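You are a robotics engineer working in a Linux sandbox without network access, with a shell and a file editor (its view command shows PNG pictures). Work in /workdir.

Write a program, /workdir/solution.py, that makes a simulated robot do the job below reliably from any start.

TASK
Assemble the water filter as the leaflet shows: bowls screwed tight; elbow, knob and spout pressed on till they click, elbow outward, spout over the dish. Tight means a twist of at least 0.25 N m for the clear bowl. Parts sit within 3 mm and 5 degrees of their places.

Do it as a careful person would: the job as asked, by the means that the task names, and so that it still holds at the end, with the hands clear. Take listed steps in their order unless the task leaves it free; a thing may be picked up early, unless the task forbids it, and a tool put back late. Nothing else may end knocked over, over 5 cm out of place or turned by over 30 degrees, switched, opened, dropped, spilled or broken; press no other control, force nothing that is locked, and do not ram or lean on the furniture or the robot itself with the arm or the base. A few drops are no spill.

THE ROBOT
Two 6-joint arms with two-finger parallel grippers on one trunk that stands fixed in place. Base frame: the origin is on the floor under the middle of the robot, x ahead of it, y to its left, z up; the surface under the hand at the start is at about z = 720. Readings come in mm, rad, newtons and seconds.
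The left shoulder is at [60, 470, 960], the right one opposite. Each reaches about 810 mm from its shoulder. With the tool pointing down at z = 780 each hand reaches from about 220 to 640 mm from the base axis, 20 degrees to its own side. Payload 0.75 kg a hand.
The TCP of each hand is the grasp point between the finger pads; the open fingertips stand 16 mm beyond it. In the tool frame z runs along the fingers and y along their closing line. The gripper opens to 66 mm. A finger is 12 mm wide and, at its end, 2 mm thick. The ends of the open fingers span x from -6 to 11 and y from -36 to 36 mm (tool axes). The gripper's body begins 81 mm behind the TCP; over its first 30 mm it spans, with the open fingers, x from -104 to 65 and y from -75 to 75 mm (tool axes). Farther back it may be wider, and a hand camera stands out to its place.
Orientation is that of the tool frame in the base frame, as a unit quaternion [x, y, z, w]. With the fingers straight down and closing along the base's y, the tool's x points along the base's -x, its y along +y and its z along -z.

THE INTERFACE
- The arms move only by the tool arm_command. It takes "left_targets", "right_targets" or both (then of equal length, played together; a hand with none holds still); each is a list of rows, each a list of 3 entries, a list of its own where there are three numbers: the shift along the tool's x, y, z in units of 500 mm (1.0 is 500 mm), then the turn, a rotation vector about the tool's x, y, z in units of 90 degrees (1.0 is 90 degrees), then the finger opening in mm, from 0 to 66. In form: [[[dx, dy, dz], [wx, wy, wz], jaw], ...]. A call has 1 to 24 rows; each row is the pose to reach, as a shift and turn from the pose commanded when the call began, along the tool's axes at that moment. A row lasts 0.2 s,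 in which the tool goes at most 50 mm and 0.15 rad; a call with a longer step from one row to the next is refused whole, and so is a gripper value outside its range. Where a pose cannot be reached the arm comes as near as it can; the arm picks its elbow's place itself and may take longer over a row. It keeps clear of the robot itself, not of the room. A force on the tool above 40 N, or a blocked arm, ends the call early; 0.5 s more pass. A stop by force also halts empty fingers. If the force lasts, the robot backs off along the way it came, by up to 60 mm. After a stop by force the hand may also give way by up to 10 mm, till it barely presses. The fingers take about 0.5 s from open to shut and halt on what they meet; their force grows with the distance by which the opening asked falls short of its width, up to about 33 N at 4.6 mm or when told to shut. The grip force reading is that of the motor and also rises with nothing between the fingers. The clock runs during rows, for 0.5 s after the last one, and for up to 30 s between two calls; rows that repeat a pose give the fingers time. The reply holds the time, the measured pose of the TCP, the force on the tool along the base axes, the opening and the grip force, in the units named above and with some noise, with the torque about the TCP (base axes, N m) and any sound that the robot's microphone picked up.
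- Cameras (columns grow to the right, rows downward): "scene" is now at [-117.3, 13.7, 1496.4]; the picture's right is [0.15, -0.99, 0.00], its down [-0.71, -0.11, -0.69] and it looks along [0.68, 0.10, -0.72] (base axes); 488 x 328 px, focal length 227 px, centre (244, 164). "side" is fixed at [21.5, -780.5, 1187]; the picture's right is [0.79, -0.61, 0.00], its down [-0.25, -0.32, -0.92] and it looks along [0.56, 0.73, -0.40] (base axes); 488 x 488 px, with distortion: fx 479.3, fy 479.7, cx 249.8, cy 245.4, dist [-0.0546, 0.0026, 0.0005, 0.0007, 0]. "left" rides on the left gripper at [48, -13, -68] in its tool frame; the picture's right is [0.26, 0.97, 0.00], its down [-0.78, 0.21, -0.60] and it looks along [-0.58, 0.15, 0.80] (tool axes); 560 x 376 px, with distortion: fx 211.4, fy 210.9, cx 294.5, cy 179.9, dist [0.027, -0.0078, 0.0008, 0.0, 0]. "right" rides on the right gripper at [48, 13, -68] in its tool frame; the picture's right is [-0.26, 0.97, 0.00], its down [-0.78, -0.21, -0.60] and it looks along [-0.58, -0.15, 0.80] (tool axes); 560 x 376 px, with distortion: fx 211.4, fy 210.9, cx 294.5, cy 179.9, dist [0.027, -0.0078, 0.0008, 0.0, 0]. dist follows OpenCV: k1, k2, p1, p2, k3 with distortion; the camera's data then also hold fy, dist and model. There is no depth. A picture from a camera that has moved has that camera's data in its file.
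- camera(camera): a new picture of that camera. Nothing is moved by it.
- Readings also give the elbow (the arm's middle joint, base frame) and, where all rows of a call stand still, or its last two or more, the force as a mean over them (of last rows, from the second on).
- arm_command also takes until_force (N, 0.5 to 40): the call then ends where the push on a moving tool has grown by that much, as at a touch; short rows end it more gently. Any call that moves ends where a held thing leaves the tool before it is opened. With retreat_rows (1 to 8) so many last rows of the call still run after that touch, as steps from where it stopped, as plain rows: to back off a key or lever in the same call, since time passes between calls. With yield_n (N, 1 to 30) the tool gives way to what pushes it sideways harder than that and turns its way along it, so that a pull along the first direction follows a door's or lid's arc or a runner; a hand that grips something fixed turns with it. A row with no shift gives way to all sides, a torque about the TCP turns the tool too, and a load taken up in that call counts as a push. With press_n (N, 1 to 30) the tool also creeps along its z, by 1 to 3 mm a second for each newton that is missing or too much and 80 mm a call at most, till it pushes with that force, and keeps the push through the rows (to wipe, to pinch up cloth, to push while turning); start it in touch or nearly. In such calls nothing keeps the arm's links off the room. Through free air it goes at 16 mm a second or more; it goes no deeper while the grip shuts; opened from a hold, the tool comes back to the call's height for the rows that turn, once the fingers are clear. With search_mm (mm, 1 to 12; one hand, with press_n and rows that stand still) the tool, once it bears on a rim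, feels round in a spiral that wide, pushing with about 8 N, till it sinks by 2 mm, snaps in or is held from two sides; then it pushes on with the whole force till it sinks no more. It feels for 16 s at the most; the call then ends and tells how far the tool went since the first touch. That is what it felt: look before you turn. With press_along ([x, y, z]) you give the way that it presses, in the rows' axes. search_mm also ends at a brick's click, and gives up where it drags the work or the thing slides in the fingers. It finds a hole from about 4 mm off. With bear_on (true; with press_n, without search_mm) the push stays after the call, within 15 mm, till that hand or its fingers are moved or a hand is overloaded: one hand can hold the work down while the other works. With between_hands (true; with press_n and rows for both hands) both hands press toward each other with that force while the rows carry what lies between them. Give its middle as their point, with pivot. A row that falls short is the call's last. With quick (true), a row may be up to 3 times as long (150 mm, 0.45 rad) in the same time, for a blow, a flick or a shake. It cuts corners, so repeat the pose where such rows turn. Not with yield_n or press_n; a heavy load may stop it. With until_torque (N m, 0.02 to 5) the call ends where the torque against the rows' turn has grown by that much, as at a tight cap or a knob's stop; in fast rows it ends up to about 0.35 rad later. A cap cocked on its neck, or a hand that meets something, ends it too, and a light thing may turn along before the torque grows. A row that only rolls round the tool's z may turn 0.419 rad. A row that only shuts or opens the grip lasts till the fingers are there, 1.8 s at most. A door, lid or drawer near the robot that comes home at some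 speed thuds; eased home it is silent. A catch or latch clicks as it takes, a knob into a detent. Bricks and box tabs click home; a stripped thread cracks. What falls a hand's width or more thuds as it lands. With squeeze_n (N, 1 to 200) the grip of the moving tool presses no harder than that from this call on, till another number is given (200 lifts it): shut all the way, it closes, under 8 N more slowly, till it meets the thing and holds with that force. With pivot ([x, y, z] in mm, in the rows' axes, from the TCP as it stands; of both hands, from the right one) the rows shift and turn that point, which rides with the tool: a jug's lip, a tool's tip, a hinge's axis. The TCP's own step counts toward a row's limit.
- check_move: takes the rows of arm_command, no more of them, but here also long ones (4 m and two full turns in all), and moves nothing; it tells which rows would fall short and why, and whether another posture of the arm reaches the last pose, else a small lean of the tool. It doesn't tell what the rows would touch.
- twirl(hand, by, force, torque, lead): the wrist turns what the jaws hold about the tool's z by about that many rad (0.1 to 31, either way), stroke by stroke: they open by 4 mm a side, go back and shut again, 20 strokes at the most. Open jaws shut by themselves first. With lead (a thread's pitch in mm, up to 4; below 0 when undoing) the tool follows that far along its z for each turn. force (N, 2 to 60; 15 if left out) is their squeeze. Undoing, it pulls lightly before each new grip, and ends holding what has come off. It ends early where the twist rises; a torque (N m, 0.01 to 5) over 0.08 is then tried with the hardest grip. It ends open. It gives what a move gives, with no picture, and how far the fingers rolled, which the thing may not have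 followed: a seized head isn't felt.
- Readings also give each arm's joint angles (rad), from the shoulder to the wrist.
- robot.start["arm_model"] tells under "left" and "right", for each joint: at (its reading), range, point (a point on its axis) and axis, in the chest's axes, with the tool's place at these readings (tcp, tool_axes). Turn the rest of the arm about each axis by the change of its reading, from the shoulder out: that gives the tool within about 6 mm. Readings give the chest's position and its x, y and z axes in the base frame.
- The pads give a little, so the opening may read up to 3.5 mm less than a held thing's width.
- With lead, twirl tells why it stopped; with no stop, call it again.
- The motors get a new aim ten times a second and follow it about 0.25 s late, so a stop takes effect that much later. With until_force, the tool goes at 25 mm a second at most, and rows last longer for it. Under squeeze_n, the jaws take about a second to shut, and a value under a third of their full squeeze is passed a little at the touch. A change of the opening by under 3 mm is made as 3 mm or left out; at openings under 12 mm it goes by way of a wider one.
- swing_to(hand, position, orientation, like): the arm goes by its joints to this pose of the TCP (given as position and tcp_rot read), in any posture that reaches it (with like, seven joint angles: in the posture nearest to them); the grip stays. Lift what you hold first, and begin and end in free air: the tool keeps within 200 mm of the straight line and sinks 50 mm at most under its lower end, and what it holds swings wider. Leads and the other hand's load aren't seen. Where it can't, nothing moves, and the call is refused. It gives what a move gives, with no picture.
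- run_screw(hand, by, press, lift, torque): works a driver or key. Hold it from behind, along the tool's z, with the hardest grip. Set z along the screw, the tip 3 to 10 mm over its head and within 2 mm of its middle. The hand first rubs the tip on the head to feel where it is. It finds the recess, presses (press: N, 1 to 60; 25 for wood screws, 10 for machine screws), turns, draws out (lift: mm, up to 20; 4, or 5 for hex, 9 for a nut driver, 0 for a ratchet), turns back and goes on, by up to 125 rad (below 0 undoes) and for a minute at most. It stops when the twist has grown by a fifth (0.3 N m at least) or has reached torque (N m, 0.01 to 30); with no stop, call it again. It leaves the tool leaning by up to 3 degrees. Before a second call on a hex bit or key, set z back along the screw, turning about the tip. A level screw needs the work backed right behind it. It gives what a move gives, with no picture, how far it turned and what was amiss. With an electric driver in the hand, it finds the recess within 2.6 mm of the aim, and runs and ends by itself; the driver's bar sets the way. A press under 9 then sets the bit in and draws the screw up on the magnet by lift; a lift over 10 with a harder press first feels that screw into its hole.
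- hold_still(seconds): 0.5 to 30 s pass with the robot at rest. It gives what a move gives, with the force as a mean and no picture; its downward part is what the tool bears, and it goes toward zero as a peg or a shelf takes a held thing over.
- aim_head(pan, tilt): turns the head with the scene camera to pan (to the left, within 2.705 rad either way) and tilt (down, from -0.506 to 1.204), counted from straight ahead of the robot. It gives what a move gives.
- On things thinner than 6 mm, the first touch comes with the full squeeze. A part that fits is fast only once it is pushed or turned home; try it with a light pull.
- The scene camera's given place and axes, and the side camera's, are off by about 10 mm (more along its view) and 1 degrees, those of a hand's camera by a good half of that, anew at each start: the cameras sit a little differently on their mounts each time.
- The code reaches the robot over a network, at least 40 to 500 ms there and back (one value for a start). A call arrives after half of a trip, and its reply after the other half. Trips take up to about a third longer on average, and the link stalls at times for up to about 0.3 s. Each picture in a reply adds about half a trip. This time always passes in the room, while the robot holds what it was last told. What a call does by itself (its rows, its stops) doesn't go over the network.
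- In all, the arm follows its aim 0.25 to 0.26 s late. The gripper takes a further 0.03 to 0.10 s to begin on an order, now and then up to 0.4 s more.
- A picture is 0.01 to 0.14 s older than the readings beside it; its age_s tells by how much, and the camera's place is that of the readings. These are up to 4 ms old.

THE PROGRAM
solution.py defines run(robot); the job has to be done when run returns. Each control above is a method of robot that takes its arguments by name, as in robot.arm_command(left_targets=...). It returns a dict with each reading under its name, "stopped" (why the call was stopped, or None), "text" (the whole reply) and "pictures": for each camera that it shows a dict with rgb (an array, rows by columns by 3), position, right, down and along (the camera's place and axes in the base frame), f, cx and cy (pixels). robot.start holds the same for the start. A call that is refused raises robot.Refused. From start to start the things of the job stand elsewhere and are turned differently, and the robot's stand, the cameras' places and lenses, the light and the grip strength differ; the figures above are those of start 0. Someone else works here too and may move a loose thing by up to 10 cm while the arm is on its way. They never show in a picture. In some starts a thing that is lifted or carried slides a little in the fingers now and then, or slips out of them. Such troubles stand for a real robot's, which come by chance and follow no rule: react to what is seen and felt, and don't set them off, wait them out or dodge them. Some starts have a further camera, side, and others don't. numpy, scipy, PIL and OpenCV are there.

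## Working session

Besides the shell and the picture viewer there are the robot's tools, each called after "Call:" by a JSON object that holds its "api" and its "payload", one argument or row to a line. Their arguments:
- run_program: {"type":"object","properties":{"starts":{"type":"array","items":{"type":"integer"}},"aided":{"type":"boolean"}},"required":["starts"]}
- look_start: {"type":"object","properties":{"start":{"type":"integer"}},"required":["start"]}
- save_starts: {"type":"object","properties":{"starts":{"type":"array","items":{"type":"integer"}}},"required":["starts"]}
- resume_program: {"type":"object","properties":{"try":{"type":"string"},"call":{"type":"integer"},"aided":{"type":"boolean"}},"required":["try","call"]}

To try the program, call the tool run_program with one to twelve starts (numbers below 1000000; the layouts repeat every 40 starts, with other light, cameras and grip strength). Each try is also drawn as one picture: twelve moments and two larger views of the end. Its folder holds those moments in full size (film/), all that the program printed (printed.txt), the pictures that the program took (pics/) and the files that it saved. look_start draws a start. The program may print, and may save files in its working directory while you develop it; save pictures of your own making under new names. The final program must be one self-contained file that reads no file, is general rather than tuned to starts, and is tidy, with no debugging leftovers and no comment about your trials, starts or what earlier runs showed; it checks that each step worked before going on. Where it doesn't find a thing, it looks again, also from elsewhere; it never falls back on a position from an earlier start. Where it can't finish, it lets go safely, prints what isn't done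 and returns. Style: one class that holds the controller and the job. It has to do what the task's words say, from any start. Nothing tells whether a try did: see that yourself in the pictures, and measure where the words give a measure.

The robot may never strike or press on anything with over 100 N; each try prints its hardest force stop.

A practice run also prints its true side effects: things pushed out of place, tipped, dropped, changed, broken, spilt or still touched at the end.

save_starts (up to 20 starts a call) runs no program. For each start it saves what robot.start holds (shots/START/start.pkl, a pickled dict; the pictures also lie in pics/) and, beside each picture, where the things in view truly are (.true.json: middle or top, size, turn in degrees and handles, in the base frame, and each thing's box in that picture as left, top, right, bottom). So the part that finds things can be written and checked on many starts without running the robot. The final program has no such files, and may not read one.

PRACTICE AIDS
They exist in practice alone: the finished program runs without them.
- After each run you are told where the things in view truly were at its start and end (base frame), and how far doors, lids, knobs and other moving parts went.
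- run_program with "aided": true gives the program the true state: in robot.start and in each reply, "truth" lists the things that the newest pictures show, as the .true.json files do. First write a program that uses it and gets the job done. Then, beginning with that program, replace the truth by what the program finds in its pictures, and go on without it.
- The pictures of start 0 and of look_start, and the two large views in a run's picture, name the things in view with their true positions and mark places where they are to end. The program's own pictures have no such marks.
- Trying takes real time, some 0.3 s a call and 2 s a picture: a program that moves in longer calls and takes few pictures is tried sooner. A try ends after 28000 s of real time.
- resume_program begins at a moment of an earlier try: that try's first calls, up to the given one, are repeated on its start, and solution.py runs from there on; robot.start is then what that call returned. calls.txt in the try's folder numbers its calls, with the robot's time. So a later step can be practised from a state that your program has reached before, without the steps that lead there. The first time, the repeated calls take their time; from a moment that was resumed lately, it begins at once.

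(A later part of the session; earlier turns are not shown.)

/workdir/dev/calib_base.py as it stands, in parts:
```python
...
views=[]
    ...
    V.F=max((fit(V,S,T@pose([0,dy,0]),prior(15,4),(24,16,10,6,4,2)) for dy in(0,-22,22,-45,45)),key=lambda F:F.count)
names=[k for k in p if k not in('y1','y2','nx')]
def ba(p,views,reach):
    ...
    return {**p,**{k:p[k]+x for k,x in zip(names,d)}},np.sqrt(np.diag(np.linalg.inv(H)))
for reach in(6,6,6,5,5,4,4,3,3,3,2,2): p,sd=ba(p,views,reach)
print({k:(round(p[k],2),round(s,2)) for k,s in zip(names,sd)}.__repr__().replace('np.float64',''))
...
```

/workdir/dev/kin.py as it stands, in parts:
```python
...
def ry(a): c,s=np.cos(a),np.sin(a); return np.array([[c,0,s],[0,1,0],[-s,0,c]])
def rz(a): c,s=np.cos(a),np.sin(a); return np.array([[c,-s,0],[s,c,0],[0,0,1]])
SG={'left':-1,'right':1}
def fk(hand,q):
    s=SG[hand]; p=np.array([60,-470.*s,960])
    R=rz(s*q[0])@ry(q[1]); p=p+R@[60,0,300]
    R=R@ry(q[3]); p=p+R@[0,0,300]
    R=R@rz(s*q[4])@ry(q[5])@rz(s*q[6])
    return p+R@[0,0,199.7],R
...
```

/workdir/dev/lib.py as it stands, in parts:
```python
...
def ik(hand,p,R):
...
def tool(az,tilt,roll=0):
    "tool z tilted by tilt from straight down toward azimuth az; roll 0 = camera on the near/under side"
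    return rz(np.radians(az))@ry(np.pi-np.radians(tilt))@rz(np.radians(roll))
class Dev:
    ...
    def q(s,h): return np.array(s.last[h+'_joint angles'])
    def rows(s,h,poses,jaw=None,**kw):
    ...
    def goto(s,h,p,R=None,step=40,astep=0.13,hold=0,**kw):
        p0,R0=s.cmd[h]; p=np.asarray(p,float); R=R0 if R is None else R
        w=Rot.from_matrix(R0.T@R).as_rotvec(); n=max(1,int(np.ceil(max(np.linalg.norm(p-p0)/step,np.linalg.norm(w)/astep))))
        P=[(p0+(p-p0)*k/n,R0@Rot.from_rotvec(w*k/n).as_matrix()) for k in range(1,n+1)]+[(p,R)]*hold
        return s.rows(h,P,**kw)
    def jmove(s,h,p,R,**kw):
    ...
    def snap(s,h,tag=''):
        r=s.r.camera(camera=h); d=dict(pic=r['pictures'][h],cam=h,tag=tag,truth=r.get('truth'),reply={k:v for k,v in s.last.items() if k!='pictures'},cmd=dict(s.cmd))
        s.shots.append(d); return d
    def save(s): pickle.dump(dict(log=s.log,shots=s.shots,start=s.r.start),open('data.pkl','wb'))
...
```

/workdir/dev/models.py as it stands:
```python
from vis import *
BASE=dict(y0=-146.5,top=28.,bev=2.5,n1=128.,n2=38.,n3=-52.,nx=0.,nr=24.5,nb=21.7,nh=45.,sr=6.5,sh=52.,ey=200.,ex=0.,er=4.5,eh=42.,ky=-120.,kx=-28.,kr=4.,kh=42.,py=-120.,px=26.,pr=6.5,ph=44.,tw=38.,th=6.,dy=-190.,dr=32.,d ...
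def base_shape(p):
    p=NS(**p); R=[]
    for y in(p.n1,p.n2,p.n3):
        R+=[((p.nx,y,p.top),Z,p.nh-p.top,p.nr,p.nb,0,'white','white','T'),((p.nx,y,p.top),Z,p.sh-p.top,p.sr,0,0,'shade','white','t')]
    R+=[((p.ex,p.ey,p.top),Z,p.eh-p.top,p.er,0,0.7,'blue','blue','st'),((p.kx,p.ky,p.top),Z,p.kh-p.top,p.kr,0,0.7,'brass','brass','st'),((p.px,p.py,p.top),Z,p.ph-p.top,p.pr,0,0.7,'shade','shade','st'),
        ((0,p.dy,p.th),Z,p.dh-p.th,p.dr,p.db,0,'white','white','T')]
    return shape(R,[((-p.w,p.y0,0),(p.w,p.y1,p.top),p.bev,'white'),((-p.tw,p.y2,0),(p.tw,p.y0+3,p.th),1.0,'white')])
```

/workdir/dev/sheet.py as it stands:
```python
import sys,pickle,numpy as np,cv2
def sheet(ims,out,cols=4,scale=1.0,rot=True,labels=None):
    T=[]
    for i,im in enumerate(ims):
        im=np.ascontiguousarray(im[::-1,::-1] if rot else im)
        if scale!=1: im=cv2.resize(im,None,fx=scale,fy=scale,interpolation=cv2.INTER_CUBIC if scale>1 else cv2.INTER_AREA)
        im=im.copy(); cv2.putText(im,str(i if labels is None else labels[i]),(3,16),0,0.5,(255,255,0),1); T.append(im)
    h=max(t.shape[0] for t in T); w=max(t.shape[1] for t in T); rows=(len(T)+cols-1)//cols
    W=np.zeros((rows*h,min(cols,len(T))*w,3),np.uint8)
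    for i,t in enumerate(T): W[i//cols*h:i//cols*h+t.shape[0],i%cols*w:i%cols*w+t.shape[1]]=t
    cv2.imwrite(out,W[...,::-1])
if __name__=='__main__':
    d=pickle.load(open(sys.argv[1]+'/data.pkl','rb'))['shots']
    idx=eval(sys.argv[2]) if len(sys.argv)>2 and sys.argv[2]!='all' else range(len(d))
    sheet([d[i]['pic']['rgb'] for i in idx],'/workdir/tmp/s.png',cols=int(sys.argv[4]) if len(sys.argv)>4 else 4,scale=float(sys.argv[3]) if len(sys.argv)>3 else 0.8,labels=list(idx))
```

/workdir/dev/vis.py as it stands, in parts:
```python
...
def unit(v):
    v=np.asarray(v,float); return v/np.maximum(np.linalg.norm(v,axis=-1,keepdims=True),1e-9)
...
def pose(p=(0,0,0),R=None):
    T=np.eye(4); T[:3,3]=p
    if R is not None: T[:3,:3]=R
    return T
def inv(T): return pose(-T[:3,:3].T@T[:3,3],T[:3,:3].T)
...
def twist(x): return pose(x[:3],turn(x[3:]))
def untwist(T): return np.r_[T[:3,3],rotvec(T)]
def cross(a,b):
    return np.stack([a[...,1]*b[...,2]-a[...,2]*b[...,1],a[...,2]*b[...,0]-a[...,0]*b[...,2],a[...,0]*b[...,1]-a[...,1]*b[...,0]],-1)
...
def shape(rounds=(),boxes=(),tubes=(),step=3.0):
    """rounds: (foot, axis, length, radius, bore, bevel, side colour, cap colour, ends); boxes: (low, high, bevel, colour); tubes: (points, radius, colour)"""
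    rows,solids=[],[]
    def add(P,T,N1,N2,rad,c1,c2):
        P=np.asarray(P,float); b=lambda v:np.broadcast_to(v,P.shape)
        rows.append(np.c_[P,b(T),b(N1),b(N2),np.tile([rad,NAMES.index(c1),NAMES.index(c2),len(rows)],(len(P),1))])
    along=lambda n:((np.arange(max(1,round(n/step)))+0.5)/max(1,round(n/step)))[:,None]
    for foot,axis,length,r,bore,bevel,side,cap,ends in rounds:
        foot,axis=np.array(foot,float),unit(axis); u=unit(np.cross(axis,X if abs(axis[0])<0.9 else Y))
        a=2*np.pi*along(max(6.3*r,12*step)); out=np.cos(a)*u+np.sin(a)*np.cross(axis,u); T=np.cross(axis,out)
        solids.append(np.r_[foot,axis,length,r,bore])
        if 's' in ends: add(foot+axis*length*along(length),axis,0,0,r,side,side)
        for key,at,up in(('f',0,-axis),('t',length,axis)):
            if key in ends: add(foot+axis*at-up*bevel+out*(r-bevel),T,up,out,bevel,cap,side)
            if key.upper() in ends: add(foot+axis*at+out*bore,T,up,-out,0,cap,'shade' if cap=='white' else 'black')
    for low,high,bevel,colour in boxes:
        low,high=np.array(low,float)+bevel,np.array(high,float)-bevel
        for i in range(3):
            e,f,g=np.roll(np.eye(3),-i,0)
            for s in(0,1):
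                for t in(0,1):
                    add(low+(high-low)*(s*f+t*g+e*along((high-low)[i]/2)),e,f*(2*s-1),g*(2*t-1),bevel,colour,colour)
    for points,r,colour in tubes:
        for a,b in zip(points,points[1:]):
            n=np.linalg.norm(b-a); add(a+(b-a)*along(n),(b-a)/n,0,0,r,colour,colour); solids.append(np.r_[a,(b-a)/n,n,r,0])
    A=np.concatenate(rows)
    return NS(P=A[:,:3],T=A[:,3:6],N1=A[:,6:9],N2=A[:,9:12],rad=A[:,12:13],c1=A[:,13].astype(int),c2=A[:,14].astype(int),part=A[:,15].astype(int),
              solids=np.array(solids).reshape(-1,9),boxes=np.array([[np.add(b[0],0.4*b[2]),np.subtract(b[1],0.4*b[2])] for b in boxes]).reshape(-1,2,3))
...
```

View /workdir/tmp/s.png

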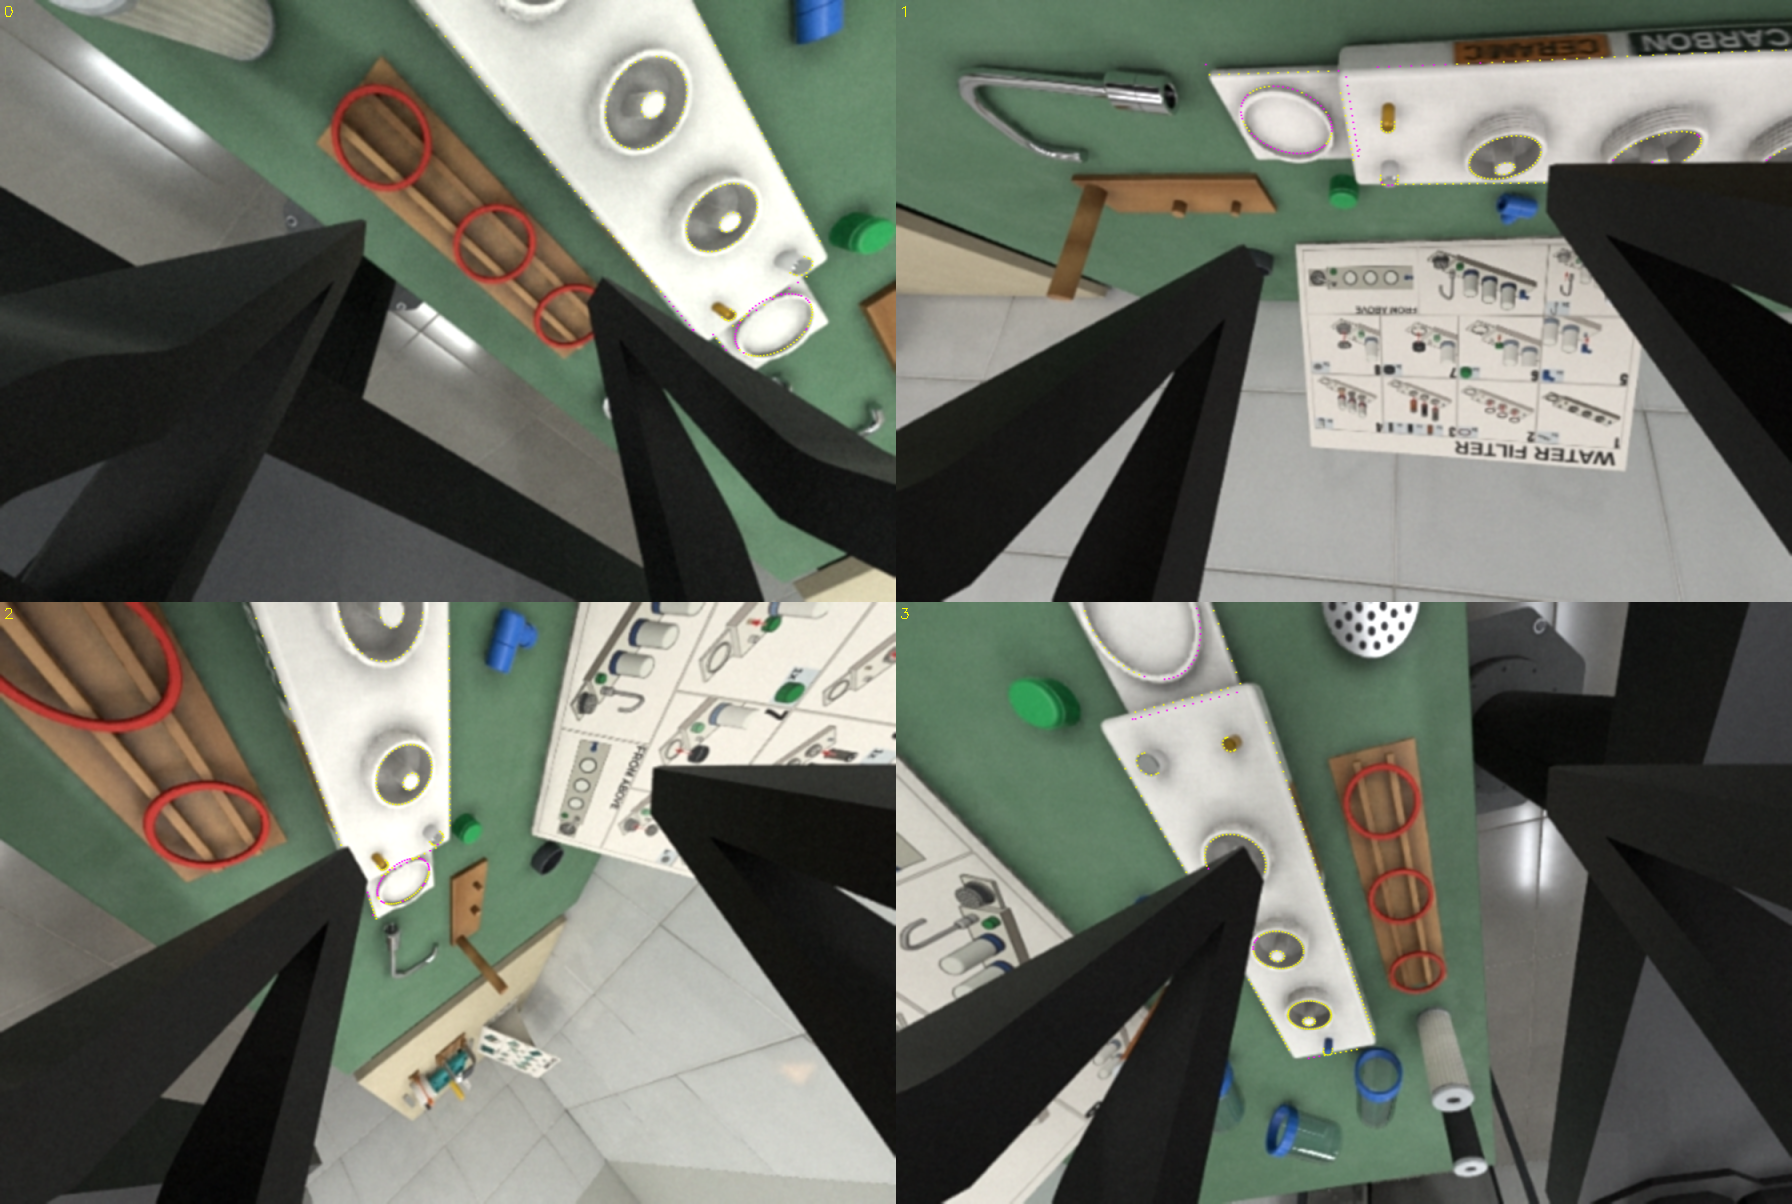

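```bash
cd /workdir; python3 - <<'E'
import re
s=open('dev/models.py').read()
s=re.sub(r"BASE=dict\(.*\)","BASE=dict(y0=-141.,top=30.,bev=3.,n1=133.1,n2=46.4,n3=-40.3,nx=0.,nr=24.5,nb=20.9,nh=45.,sr=5.9,sh=52.,ey=198.,ex=0.,er=4.5,eh=44.,ky=-113.,kx=-27.8,kr=4.,kh=44.,py=-113.,px=24.,pr=6.3,ph=44.,tw=38.,th=8.,dy=-184.,dr=32.,db=30.,dh=14.,w=50.,y1=223.5,y2=-223.5)",s)
open('dev/models.py','w').write(s)
E
sed -i "s/not in('y1','y2','nx')/not in('y1','y2','nx','bev','sh','nr','dr')/; s/for reach in(6,6,6,5,5,4,4,3,3,3,2,2)/for reach in(5,5,4,3,3,3,2,2)/; s/^print(np.round(\[V.F.good.*//" dev/calib_base.py; time python3 dev/calib_base.py
```

```text
197 [0.806 0.428] 1.83
198 [0.863 0.336] 0.76
200 [0.873 0.322] 0.95
199 [0.875 0.305] 0.6
199 [0.875 0.296] 0.28
200 [0.874 0.292] 0.12
200 [0.874 0.291] 0.21
200 [0.872 0.289] 0.13
{'y0': ((-141.28), (0.14)), 'top': ((28.72), (0.12)), 'n1': ((133.76), (0.1)), 'n2': ((46.49), (0.12)), 'n3': ((-40.74), (0.14)), 'nb': ((21.04), (0.02)), 'nh': ((44.89), (0.06)), 'sr': ((5.9), (0.02)), 'ey': ((199.03), (0.11)), 'ex': ((0.19), (0.08)), 'er': ((4.75), (0.05)), 'eh': ((43.63), (0.2)), 'ky': ((-113.97), (0.16)), 'kx': ((-27.92), (0.07)), 'kr': ((3.81), (0.05)), 'kh': ((43.37), (0.18)), 'py': ((-113.96), (0.15)), 'px': ((24.27), (0.09)), 'pr': ((6.38), (0.07)), 'ph': ((43.36), (0.22)), 'tw': ((37.36), (0.06)), 'th': ((11.68), (0.2)), 'dy': ((-185.09), (0.11)), 'db': ((28.85), (0.04)), 'dh': ((17.62), (0.16)), 'w': ((49.35), (0.03))}
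real	1m19.863s
user	1m17.459s
sys	0m0.929s
```

View /workdir/tmp/s.png

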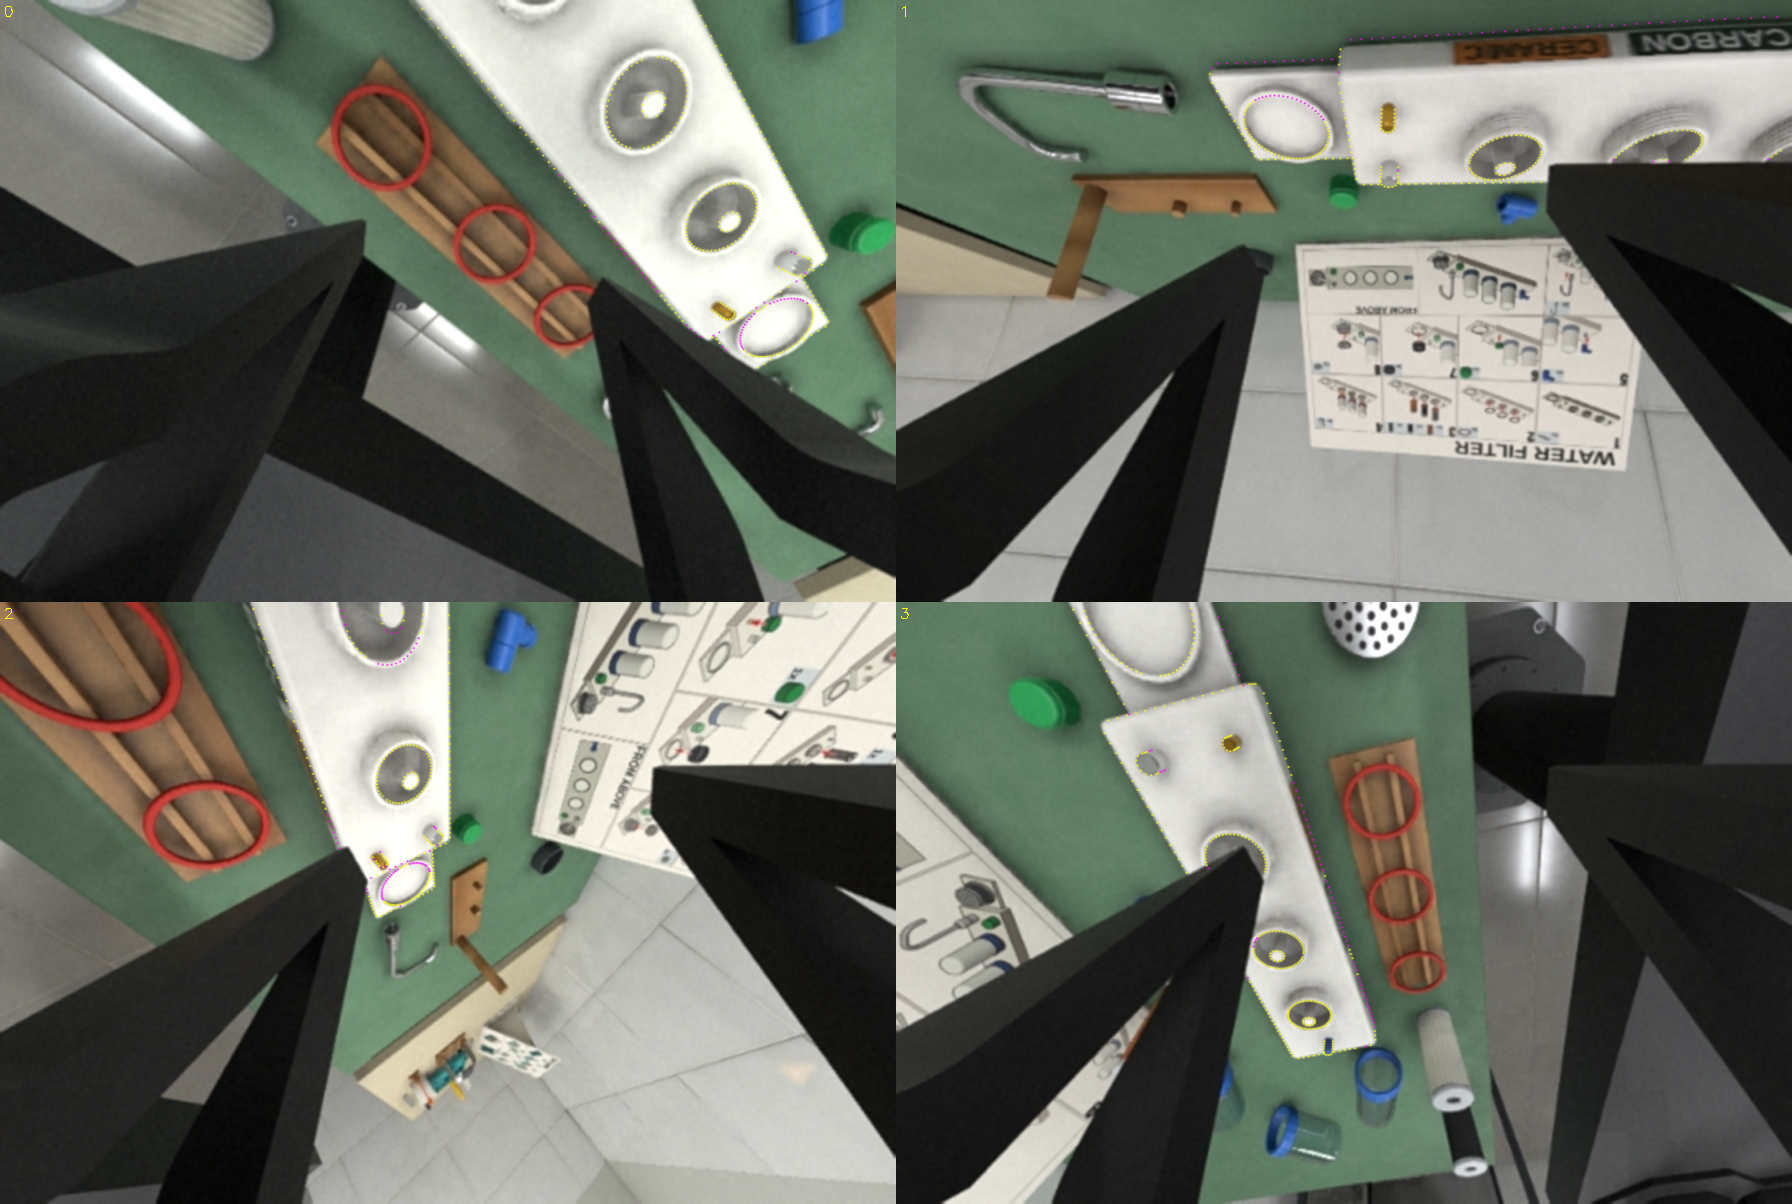

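```bash
cd /workdir; python3 - <<'E'
import re
s=open('dev/models.py').read()
s=re.sub(r"BASE=dict\(.*\)","BASE=dict(y0=-141.3,top=29.,bev=3.,n1=133.8,n2=46.5,n3=-40.7,nx=0.,nr=24.5,nb=21.,nh=45.,sr=5.9,sh=52.,ey=199.,ex=0.,er=4.75,eh=43.6,ky=-114.,kx=-27.9,kr=3.8,kh=43.4,py=-114.,px=24.3,pr=6.4,ph=43.4,tw=37.4,th=11.7,dy=-185.,dr=32.,db=28.9,dh=17.6,w=49.4,y1=223.5,y2=-223.5)",s)
open('dev/models.py','w').write(s)
s=open('dev/vis.py').read()
s=s.replace("                    add(low+(high-low)*(s*f","                    if i==2 or (t,s)[i]: add(low+(high-low)*(s*f")
open('dev/vis.py','w').write(s)
E
sed -i "s/for reach in(5,5,4,3,3,3,2,2)/for reach in(4,3,3,2,2,2)/; s/'nx','bev',/'nx',/" dev/calib_base.py; python3 dev/calib_base.py
cat > dev/calib_kin.py <<'E'
import sys,pickle; sys.path[:0]=['/workdir/dev']
from vis import *
from kin import rz,ry,SG
from lib import ik
from scipy.optimize import least_squares
np.set_printoptions(precision=2,suppress=True,linewidth=200)
A=pickle.load(open('tmp/basefits.pkl','rb'))
def chain(hand,q):
    s=SG[hand]; p=np.array([60,-470.*s,960]); ax=[];pt=[]
    R=rz(s*q[0]); ax+=[s*Z,R[:,1]]; pt+=[p,p]
    R=R@ry(q[1]); p=p+R@[60,0,300]; ax.append(R[:,1]); pt.append(p)
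    R=R@ry(q[2]); p=p+R@[0,0,300]; ax.append(s*R[:,2]); pt.append(p)
    R=R@rz(s*q[3]); ax.append(R[:,1]); pt.append(p)
    R=R@ry(q[4]); ax.append(s*R[:,2]); pt.append(p); R=R@rz(s*q[5])
    return pose(p+R@[0,0,199.7],R),np.array(ax),np.array(pt)
def grav(hand,q):
    T,ax,pt=chain(hand,q); m=[(0.8,(pt[1]+pt[2])/2,2),(0.7,(pt[2]+pt[3])/2,3),(0.9,T[:3,3]-110*T[:3,2],6)]
    return np.array([sum(ax[j]@np.cross(c-pt[j],[0,0,-9.81e-3*k]) for k,c,n in m if j<n) for j in range(6)])
def mount(h):
    s=SG[h]; a=unit([-0.577,-0.153*s,0.802]); r=unit([-0.256*s,0.9667,0]); return pose([48,13*s,-68],np.array([r,np.cross(a,r),a]).T)
if __name__=='__main__':
  for run in sorted({a['run'] for a in A}):
    for h in SG:
        L=[a for a in A if a['run']==run and a['hand']==h and a['good']>0.75 and a['count']>130]
        for a in L:
            a['q']=np.array(a['reply'][h+'_joint angles'])[[0,1,3,4,5,6]]; a['g']=grav(h,a['q'])
            qc=min(ik(h,*a['cmd']),key=lambda q:np.abs(q[[0,1,3,4,5,6]]-a['q']).sum())[[0,1,3,4,5,6]]; a['lag']=qc-a['q']
            C=np.linalg.inv(a['info'])*3+np.diag([0.3**2]*3+[0.001**2]*3); a['W']=np.linalg.cholesky(np.linalg.inv(C)).T
        def err(x,a,mode):
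            dq=x[6:12]*0.01
            if mode>0: dq=dq+x[12:18]*a['g']*0.01
            if mode>1: dq=dq+x[18:24]*np.tanh(a['g']/0.05)*0.01
            if mode>2: dq=dq+x[24:30]*np.sign(a['lag'])*0.01
            Tc=chain(h,a['q']+dq)[0]@mount(h)@twist(x[:6]*[1,1,1,.01,.01,.01])
            return Tc,untwist(inv(a['T'])@inv(Tc)@a['B']@pose([0,0,x[30]]))
        for mode in(0,1,2,3):
            f=lambda x:np.r_[np.concatenate([a['W']@err(x,a,mode)[1] for a in L]),x/5]
            x=least_squares(f,np.zeros(31),loss='soft_l1').x
            E=np.array([untwist(inv(err(x,a,mode)[0])@a['B']@pose([0,0,x[30]])@inv(a['T'])) for a in L]); E[:,3:]*=57.3
            print(run,h,len(L),mode,'chi',np.sqrt(np.mean(f(x)**2)).round(2),'mad',np.median(np.abs(E),0)*1.5)
            if mode in(3,): print('   mount',x[:6],'off',x[6:12],'\n   comp',x[12:18],'bl',x[18:24],'lag',x[24:30],'z',x[30:])
E
time python3 dev/calib_kin.py
```

```text
190 [0.921 0.234] 1.68
189 [0.921 0.22 ] 0.19
189 [0.921 0.217] 0.07
189 [0.921 0.217] 0.07
189 [0.921 0.217] 0.03
189 [0.922 0.217] 0.01
{'y0': ((-141.46), (0.16)), 'top': ((29.89), (0.25)), 'bev': ((4.75), (0.44)), 'n1': ((133.7), (0.13)), 'n2': ((46.49), (0.15)), 'n3': ((-40.71), (0.17)), 'nb': ((21.05), (0.02)), 'nh': ((45.12), (0.05)), 'sr': ((5.91), (0.02)), 'ey': ((198.78), (0.13)), 'ex': ((0.17), (0.08)), 'er': ((4.74), (0.05)), 'eh': ((44.04), (0.2)), 'ky': ((-113.93), (0.18)), 'kx': ((-27.89), (0.07)), 'kr': ((3.82), (0.05)), 'kh': ((43.58), (0.17)), 'py': ((-113.96), (0.17)), 'px': ((24.25), (0.09)), 'pr': ((6.38), (0.07)), 'ph': ((43.81), (0.21)), 'tw': ((37.61), (0.07)), 'th': ((12.11), (0.22)), 'dy': ((-184.99), (0.12)), 'db': ((28.8), (0.05)), 'dh': ((18.38), (0.17)), 'w': ((49.75), (0.05))}
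006_start13 left 30 0 chi 0.91 mad [2.4  2.18 1.25 0.5  0.46 0.26]
006_start13 left 30 1 chi 0.87 mad [2.25 1.93 1.11 0.39 0.43 0.24]
006_start13 left 30 2 chi 0.87 mad [2.23 1.95 1.1  0.4  0.44 0.25]
006_start13 left 30 3 chi 0.84 mad [2.59 1.94 1.44 0.44 0.49 0.27]
   mount [-2.67  7.24 17.11  0.55 -0.59  1.21] off [ 2.5   0.31  0.29 -2.95 -1.69 -0.31] 
   comp [ 0.    0.04 -0.22  0.21 -0.19 -0.  ] bl [-0.    0.31  0.29  0.05  0.04  0.  ] lag [ 0.01  0.05  0.02 -2.95  0.04  0.01] z [-3.41]
006_start13 right 32 0 chi 0.62 mad [0.93 0.96 0.56 0.21 0.14 0.12]
006_start13 right 32 1 chi 0.6 mad [0.83 0.84 0.51 0.12 0.11 0.09]
006_start13 right 32 2 chi 0.59 mad [0.83 0.86 0.49 0.12 0.11 0.09]
006_start13 right 32 3 chi 0.55 mad [0.99 0.9  0.39 0.16 0.12 0.09]
   mount [-3.13  0.51 -2.73 -0.13  0.35 -1.01] off [ 0.56 -0.21  0.17 -0.97 -1.3  -2.64] 
   comp [ 0.   -0.05  0.15  0.39 -0.14 -0.  ] bl [-0.   -0.21  0.17  0.01  0.04 -0.  ] lag [ 0.02  0.05  0.05 -0.    0.03  0.03] z [-1.34]
006_start22 left 25 0 chi 0.77 mad [1.03 0.83 0.6  0.15 0.18 0.11]
006_start22 left 25 1 chi 0.67 mad [0.89 1.03 0.71 0.16 0.2  0.11]
006_start22 left 25 2 chi 0.67 mad [0.98 1.02 0.67 0.16 0.19 0.1 ]
006_start22 left 25 3 chi 0.66 mad [1.02 1.04 0.7  0.16 0.19 0.11]
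   mount [ 2.58  2.57 13.19  0.81 -0.43  2.01] off [-0.36  0.27  0.17 -0.2   1.18 -3.29] 
   comp [-0.   -0.03 -0.19 -0.18  0.06 -0.  ] bl [-0.    0.27  0.17 -0.08  0.07 -0.  ] lag [ 0.02 -0.01 -0.01 -0.2   0.03 -0.03] z [-2.68]
006_start22 right 31 0 chi 0.76 mad [0.75 0.86 0.68 0.12 0.15 0.08]
006_start22 right 31 1 chi 0.71 mad [0.68 0.76 0.6  0.14 0.16 0.15]
006_start22 right 31 2 chi 0.69 mad [0.73 0.79 0.66 0.14 0.17 0.15]
006_start22 right 31 3 chi 0.66 mad [0.75 0.77 0.51 0.15 0.17 0.12]
   mount [-3.18 -4.68 -7.18 -0.77  2.06  0.1 ] off [-1.18  0.31 -0.38  1.96  1.68 -2.81] 
   comp [ 0.   -0.06  0.15 -0.15 -0.65  0.  ] bl [-0.    0.31 -0.38  0.05  0.11 -0.  ] lag [ 0.03  0.01  0.02  0.04 -0.02  0.05] z [-2.85]
006_start6 left 30 0 chi 1.04 mad [1.96 2.08 0.61 0.31 0.35 0.24]
006_start6 left 30 1 chi 0.84 mad [1.05 1.06 1.05 0.2  0.22 0.17]
006_start6 left 30 2 chi 0.84 mad [1.   1.08 1.07 0.2  0.21 0.16]
006_start6 left 30 3 chi 0.77 mad [1.01 1.12 0.99 0.22 0.2  0.21]
   mount [-0.72 -6.91  0.51 -0.32 -2.29  1.78] off [-2.85 -1.08  0.96  7.25 -0.58 -2.55] 
   comp [ 0.    0.13 -0.08  0.06 -0.22  0.  ] bl [ 0.   -1.08  0.96  0.06 -0.03  0.  ] lag [ 0.   -0.02  0.01  0.14 -0.21 -0.02] z [-0.73]
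006_start6 right 26 0 chi 2.36 mad [4.14 3.39 2.07 0.51 0.65 0.43]
006_start6 right 26 1 chi 1.79 mad [2.73 2.21 1.27 0.43 0.48 0.39]
006_start6 right 26 2 chi 1.79 mad [2.58 2.07 1.22 0.49 0.48 0.4 ]
006_start6 right 26 3 chi 1.62 mad [2.4  2.68 1.13 0.43 0.43 0.34]
   mount [-4.49  2.46 15.32 -0.85 -2.18  3.4 ] off [ 1.15 -2.38  2.16  1.99 -8.17  2.12] 
   comp [ 0.    0.23 -0.11 -0.29 -2.66 -0.  ] bl [-0.   -2.38  2.16  0.2   0.1   0.  ] lag [ 0.07 -0.04  0.06 -0.7   0.14 -0.05] z [6.32]
real	1m19.290s
user	1m18.317s
sys	0m0.085s
```

```bash
cd /workdir; cat > tmp/z.py <<'E'
import sys; sys.path[:0]=['dev']
from calib_kin import *
for run,h in(('006_start6','right'),('006_start13','left'),('006_start6','left')):
        L=[a for a in A if a['run']==run and a['hand']==h and a['good']>0.8 and a['count']>130]
        for a in L:
            a['q']=np.array(a['reply'][h+'_joint angles'])[[0,1,3,4,5,6]]; a['g']=grav(h,a['q'])
            C=np.linalg.inv(a['info'])*3+np.diag([0.3**2]*3+[0.001**2]*3); a['W']=np.linalg.cholesky(np.linalg.inv(C)).T
        def err(x,a,mode):
            dq=x[6:12]*0.01
            if mode>0: dq=dq+x[12:18]*a['g']*0.01
            if mode>1: dq=dq+x[18:24]*np.sin(a['q'])*0.01+x[24:30]*np.cos(a['q'])*0.01
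            Tc=chain(h,a['q']+dq)[0]@mount(h)@twist(x[:6]*[1,1,1,.01,.01,.01])
            return Tc,untwist(inv(a['T'])@inv(Tc)@a['B']@pose(x[30:33]))
        for mode in(0,1,2):
            f=lambda x:np.r_[np.concatenate([a['W']@err(x,a,mode)[1] for a in L]),x[:12]/20,x[12:]/5]
            x=least_squares(f,np.zeros(33),loss='cauchy').x
            E=np.array([untwist(inv(err(x,a,mode)[0])@a['B']@pose(x[30:33])@inv(a['T'])) for a in L]); E[:,3:]*=57.3
            print(run,h,len(L),mode,'chi',np.sqrt(np.mean(f(x)**2)).round(2),'mad',np.median(np.abs(E),0)*1.5)
            print('   mount',x[:6],'off',x[6:12],'z',x[30:],*(['\n   comp',x[12:18],'sin',x[18:24],'cos',x[24:30]] if mode else []))
            if mode==1 and h=='right':
                for a,e in zip(L,E): print(a['q'],e,np.linalg.norm(a['W']@err(x,a,mode)[1]).round(1),a['count'])
E
python3 tmp/z.py
```

```text
006_start6 right 26 0 chi 0.93 mad [0.66 0.8  0.63 0.13 0.16 0.13]
   mount [-5.54 -1.12 20.14 -0.8  -1.79  2.83] off [-0.97 -0.24  0.49  2.3  -8.21  0.84] z [16.51  0.31 -2.46]
006_start6 right 26 1 chi 0.92 mad [0.58 0.78 0.63 0.13 0.16 0.11]
   mount [-5.62 -1.2  20.35 -0.82 -1.76  2.8 ] off [-0.96 -0.    1.13  2.27 -8.19  0.92] z [16.82  0.66 -2.87] 
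   comp [ 0.   -0.01 -0.24 -0.02  0.09 -0.  ] sin [-0.  0. -0.  0. -0.  0.] cos [-0.  0.  0. -0. -0. -0.]
[ 0.42 -0.04  2.02  0.46  1.06  0.65] [0.17 0.87 1.34 0.23 0.16 0.03] 2.1 258
[ 0.86 -0.12  2.33  0.03  0.59  0.4 ] [-0.33 -1.02  0.44 -0.04  0.25 -0.02] 2.2 246
[ 0.93  0.06  2.27 -0.87  0.72  0.64] [ 0.3  -1.09  0.67 -0.17 -0.06 -0.01] 1.2 296
[ 1.02  0.23  1.94 -0.96  0.48  1.35] [-0.15 -1.34 -0.84 -0.08  0.08 -0.07] 3.5 132
[ 1.18  0.23  2.   -0.81  0.99  1.44] [ 0.13  0.38  0.84 -0.12 -0.03  0.02] 3.2 230
[ 1.23  0.53  1.27 -0.19  1.35  1.88] [ 0.33  0.08 -0.34 -0.06 -0.    0.13] 2.3 332
[0.93 0.57 1.11 0.   1.46 1.8 ] [ 1.56  0.3  -0.06  0.09 -0.33 -0.14] 0.9 273
[0.62 0.39 1.38 0.24 1.32 1.54] [ 1.07  0.51  0.02  0.08 -0.19  0.02] 0.7 243
[0.59 0.46 1.41 0.49 1.35 1.55] [ 1.18  0.36 -0.31 -0.07 -0.06 -0.02] 3.0 298
[0.58 0.25 1.57 0.31 1.44 1.93] [ 2.49  1.47 -1.02  0.15 -0.47 -0.33] 0.4 140
[0.82 0.57 1.11 0.22 1.27 2.2 ] [ 1.19  0.7  -0.7   0.09 -0.21 -0.04] 1.0 356
[0.89 0.45 1.52 0.13 0.74 2.66] [ 0.26 -0.15 -0.01 -0.09 -0.1  -0.16] 1.8 389
[ 1.26  0.75  0.88 -0.32  1.5   1.65] [ 0.11 -1.41 -0.53 -0.15 -0.17  0.05] 2.4 290
[ 1.22  0.84  0.92 -0.76  1.55  2.64] [ 0.76 -0.06 -0.36 -0.03 -0.15 -0.14] 0.6 220
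[ 0.26 -0.16  2.24  0.78  0.69  2.42] [ 1.23  0.13  0.9   0.06 -0.11 -0.11] 1.0 457
[ 1.15  0.18  1.8   2.4  -1.36  2.9 ] [ 0.53 -0.55  0.16 -0.09 -0.49 -0.18] 5.1 382
[ 1.06  0.42  1.45  2.68 -1.78  2.7 ] [-0.74 -0.53 -0.41 -0.06 -0.42 -0.1 ] 6.4 261
[ 0.89  0.35  1.53 -0.03  1.44 -0.78] [ 0.48  0.85 -0.22 -0.   -0.17  0.05] 2.4 305
[ 0.79  0.46  1.38 -0.01  1.31 -0.74] [0.15 0.14 0.54 0.15 0.09 0.13] 2.3 341
[ 0.96  0.54  1.35  0.02  1.28 -0.66] [-0.22 -0.65  0.44 -0.16  0.03 -0.14] 1.1 229
[ 0.73  0.54  1.11 -0.02  1.67 -1.01] [-0.41  1.08 -0.23  0.19  0.09  0.17] 0.9 403
[ 1.07  0.44  1.53 -0.53  1.28 -1.44] [-0.03 -0.04  0.02 -0.07  0.04  0.05] 0.9 217
[ 1.06  0.27  1.72 -0.52  1.19 -0.84] [ 0.44 -0.21 -0.17  0.03 -0.13 -0.01] 1.2 320
[ 0.77  0.2   1.89 -0.18  0.95 -0.82] [ 0.07 -0.68  0.48 -0.03 -0.    0.03] 1.3 354
[ 0.76 -0.08  2.21  0.23  0.74 -1.64] [ 1.29 -0.28  0.91  0.   -0.1  -0.28] 1.4 206
[ 0.69  0.47  1.48  0.29  1.05 -2.85] [-0.36  0.42  0.14  0.13  0.02 -0.08] 1.4 304
006_start6 right 26 2 chi 0.75 mad [0.54 0.86 0.52 0.14 0.12 0.07]
   mount [-5.5  -0.74 19.84 -0.75 -1.83  2.88] off [-1.91 -1.04  2.06  1.67 -8.2   0.69] z [16.74 -0.72 -0.56] 
   comp [-0.    0.06 -0.35  0.52  0.39 -0.  ] sin [ 0.73  0.09 -0.39  0.26  0.37  0.05] cos [ 0.4   0.01 -0.09  0.62  0.05  0.06]
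006_start13 left 29 0 chi 0.71 mad [1.95 1.34 0.77 0.33 0.33 0.25]
   mount [-2.68  6.84 17.11  0.57 -0.68  1.56] off [ 1.9   1.27 -0.57 -6.03 -1.85 -0.39] z [ 3.64  1.46 -4.25]
006_start13 left 29 1 chi 0.69 mad [1.65 1.33 0.82 0.3  0.38 0.25]
   mount [-2.78  6.99 16.68  0.51 -0.69  1.62] off [ 1.85  1.35 -1.19 -6.05 -1.67 -0.41] z [ 3.82  1.65 -3.64] 
   comp [-0.   -0.01  0.13  0.26 -0.56  0.  ] sin [-0.  0.  0.  0.  0.  0.] cos [ 0. -0. -0. -0. -0.  0.]
006_start13 left 29 2 chi 0.6 mad [2.06 1.3  0.77 0.39 0.39 0.26]
   mount [-2.61  7.14 16.54  0.45 -0.72  1.6 ] off [ 2.21  2.5  -1.96 -6.53 -1.22 -0.44] z [ 2.99  2.25 -2.41] 
   comp [-0.   -0.17  0.21 -0.16 -0.96 -0.  ] sin [-0.07  0.77  0.78 -0.39 -0.33 -0.06] cos [-0.46 -0.75  0.11  0.55  0.18 -0.07]
006_start6 left 29 0 chi 0.62 mad [0.67 1.28 0.58 0.23 0.21 0.15]
   mount [-0.92 -7.37  1.76 -0.31 -2.26  1.84] off [-2.46 -0.2   0.62  7.44 -0.48 -2.21] z [-0.02 -3.79 -3.74]
006_start6 left 29 1 chi 0.61 mad [0.86 1.25 0.61 0.23 0.22 0.14]
   mount [-0.92 -7.13  1.27 -0.36 -2.25  1.81] off [-2.47 -0.35  0.97  7.43 -0.43 -2.24] z [-0.04 -3.59 -2.98] 
   comp [ 0.    0.02 -0.1  -0.18 -0.18 -0.  ] sin [ 0. -0.  0. -0. -0.  0.] cos [ 0.  0.  0.  0. -0. -0.]
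006_start6 left 29 2 chi 0.58 mad [0.81 1.26 0.61 0.24 0.24 0.16]
   mount [-0.88 -7.06  1.16 -0.34 -2.2   1.72] off [-2.02 -0.4   0.97  7.08 -0.57 -2.3 ] z [-0.26 -4.01 -3.07] 
   comp [-0.    0.13 -0.11  0.65 -0.23 -0.  ] sin [-0.31 -0.77 -0.    0.56  0.11 -0.03] cos [-0.25 -0.4  -0.06  0.41  0.1   0.03]
```

```bash
cd /workdir
cat > solution.py <<'E'
import sys; sys.path.insert(0,'/workdir/dev')
from lib import *
def run(robot):
    D=Dev(robot); np.set_printoptions(precision=1,suppress=True,linewidth=200)
    for h in SG:
        p=np.array([430,-400.*SG[h],960]); R=tool(0,-15)
        D.last=robot.swing_to(hand=h,position=p.tolist(),orientation=Rot.from_matrix(R).as_quat().tolist()); D.cmd[h]=(p,R)
        D.log.append(dict(hand=h,cmd=(p,R),kw='swing',reply={k:v for k,v in D.last.items() if k!='pictures'}))
        for j in(66,50,35,20,8,0,66):
            D.goto(h,p,R,jaw=j,hold=3); D.snap(h,j)
    h='left'; J=[0,1,3,4,5,6]
    for p,R in((np.array([450,200,900.]),tool(0,0)),(np.array([480,0,900.]),tool(-45,35))):
        D.jmove(h,p,R); q0=min(ik(h,p,R),key=lambda q:abs(q[4]))
        for d in [0,0.005,0.01,0.015,0.02,0.025,0.03,0.035,0.04,0.035,0.03,0.025,0.02,0.015,0.01,0.005,0,-0.005,-0.01,-0.015,-0.02,0.02,-0.02,-0.02,0.05,-0.05]:
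            q=q0+d*np.array([1,1,0,1,1,1,1.])*np.array([1,-1,0,1,1,1,1.]); D.goto(h,*fk(h,q),hold=1)
            print(d,((D.q(h)-q0)[J]*1000*[1,-1,1,1,1,1]),D.last[h+'_wrist_force'],D.last[h+'_moment'])
        for amp in(0.03,0.03,0.05):
            P=[fk(h,q0+amp*(1-k/12)*(-1)**(k//2)*np.array([1,-1,0,1,1,1,1.])*0.5) for k in range(0,12)]+[fk(h,q0)]*2
            D.rows(h,P); print('dither',((D.q(h)-q0)[J]*1000*[1,-1,1,1,1,1]),D.last[h+'_wrist_force'],D.last[h+'_moment'])
    D.save()
E
```

```text
(no output)
```

Call:
{"api": "run_program", "payload": {
  "starts": [6]
}}

```text
start 6: the program crashed; ended at 80 s after 58 calls; force stops 0; side effects: none; picture: runs/007_start6/film.png
truly, at the start (base frame, mm): red seal ring middle [313.0, 86.0, 734.0], turned -88.0 degrees; sediment candle middle [305.0, 180.0, 767.0], turned 35.0 degrees; red seal ring middle [314.0, -10.0, 734.0], turned -90.0 degrees; carbon candle middle [298.0, 343.0, 767.0], turned 97.0 degrees; red seal ring middle [314.0, -97.0, 734.0], turned -90.0 degrees; ceramic candle middle [560.0, 60.0, 767.0], turned 51.0 degrees; drip dish middle [685.0, -366.0, 732.0], turned 93.0 degrees; drip grid middle [298.0, -214.0, 727.0], turned -160.0 degrees; clear bowl middle [394.0, 267.0, 748.0], turned 76.0 degrees; clear bowl middle [516.0, 355.0, 748.0], turned 128.0 degrees; clear bowl middle [591.0, 219.0, 748.0], turned 80.0 degrees; blue inlet elbow middle [544.0, -44.0, 729.0], turned 159.0 degrees; green knob middle [509.0, -206.0, 730.0], turned -91.0 degrees; chrome spout middle [425.0, -384.0, 730.0], turned -7.0 degrees; filter base middle [425.0, -48.0, 746.0], turned -90.0 degrees
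truly, at the end (base frame, mm): red seal ring middle [313.0, 86.0, 734.0], turned -88.0 degrees; sediment candle middle [305.0, 180.0, 767.0], turned 35.0 degrees; red seal ring middle [314.0, -10.0, 734.0], turned -90.0 degrees; carbon candle middle [298.0, 343.0, 767.0], turned 97.0 degrees; red seal ring middle [314.0, -97.0, 734.0], turned -90.0 degrees; ceramic candle middle [560.0, 60.0, 767.0], turned 51.0 degrees; drip dish middle [685.0, -366.0, 732.0], turned 93.0 degrees; drip grid middle [298.0, -214.0, 727.0], turned -160.0 degrees; clear bowl middle [394.0, 267.0, 748.0], turned 76.0 degrees; clear bowl middle [516.0, 355.0, 748.0], turned 128.0 degrees; clear bowl middle [591.0, 219.0, 748.0], turned 80.0 degrees; blue inlet elbow middle [544.0, -44.0, 729.0], turned 159.0 degrees; green knob middle [509.0, -206.0, 730.0], turned -91.0 degrees; chrome spout middle [425.0, -384.0, 730.0], turned -7.0 degrees; filter base middle [425.0, -48.0, 746.0], turned -90.0 degrees; leaflet middle [717.0, -73.0, 853.0], turned -86.0 degrees
5.5] [2.8, -1.1, -1.1] [-0.09, -0.05, -0.03]
0.025 [21.5 -4.3 27.1 23.  26.  17.5] [2.2, -1.9, -0.2] [0.02, -0.05, -0.07]
0.03 [28.5 -0.3 33.1 24.  26.  24.5] [4.5, -2.8, 0.2] [-0.01, -0.04, -0.07]
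0.035 [31.5  1.7 36.1 30.  35.  29.5] [3.9, -3.4, -0.5] [0.0, -0.04, -0.05]
0.04 [36.5  8.7 41.1 37.  45.  36.5] [3.1, -2.4, -1.6] [0.01, 0.0, -0.09]
0.035 [36.5  8.7 41.1 37.  40.  36.5] [0.2, -0.2, -0.9] [0.01, 0.05, 0.04]
0.03 [35.5  8.7 41.1 33.  28.  36.5] [0.4, -0.4, -0.6] [0.02, 0.06, 0.04]
0.025 [28.5  8.7 41.1 24.  28.  26.5] [-2.4, 1.0, -0.5] [0.0, 0.03, 0.03]
0.02 [21.5  8.7 38.1 24.  21.  21.5] [-2.9, 2.0, -1.1] [0.0, 0.02, 0.05]
0.015 [21.5  8.7 33.1 17.  16.  21.5] [-4.7, 2.7, 0.2] [-0.02, 0.07, 0.02]
0.01 [14.5 -2.3 22.1 14.  16.  17.5] [-4.1, 1.1, 0.1] [-0.02, 0.04, 0.04]
0.005 [10.5 -4.3 19.1  7.   7.   7.5] [-3.1, 1.5, 1.0] [-0.03, 0.03, 0.05]
0 [ 3.5 -9.3 13.1  5.   5.   3.5] [-4.0, 2.1, -0.1] [-0.05, -0.02, 0.04]
-0.005 [ -1.5 -12.3  13.1  -2.   -7.    1.5] [-3.1, 2.6, -0.5] [-0.01, 0.06, 0.04]
-0.01 [ -6.5 -18.3   8.1  -5.  -11.  -10.5] [-3.8, 2.3, -0.2] [0.01, 0.06, 0.06]
-0.015 [-12.5 -25.3   3.1  -9.  -14.  -10.5] [-2.9, 1.6, -0.4] [0.01, 0.03, 0.08]
-0.02 [-15.5 -30.3  -1.9 -16.  -21.  -15.5] [-3.7, 1.6, -0.8] [-0.02, 0.04, 0.06]
0.02 [ 19.5 -19.3  13.1  19.   19.   15.5] [5.1, -3.5, -0.3] [0.04, -0.04, -0.03]
-0.02 [-19.5 -33.3  -5.9 -16.  -18.  -13.5] [-3.9, 2.5, -0.1] [0.02, 0.06, 0.09]
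-0.02 [-19.5 -33.3  -5.9 -16.  -19.  -13.5] [-3.4, 2.2, -0.1] [0.02, 0.04, 0.08]
0.05 [48.5 16.7 48.1 47.  49.  43.5] [2.5, -1.9, -0.4] [-0.04, -0.03, -0.08]
-0.05 [-48.5 -72.3 -50.9 -49.  -44.  -46.5] [-3.3, 1.6, -0.8] [0.0, 0.06, 0.05]
Traceback (most recent call last):
  File "solution.py", line 19, in run
    D.rows(h,P); print('dither',((D.q(h)-q0)[J]*1000*[1,-1,1,1,1,1]),D.last[h+'_wrist_force'],D.last[h+'_moment'])
    ~~~~~~^^^^^
  File "/workdir/dev/lib.py", line 31, in rows
    s.last=s.r.arm_command(**{h+'_targets':rows},**kw)
           ~~~~~~~~~~~~~~~^^^^^^^^^^^^^^^^^^^^^^^^^^^^
Refused: row 1 steps farther than a row can; nothing moved
```

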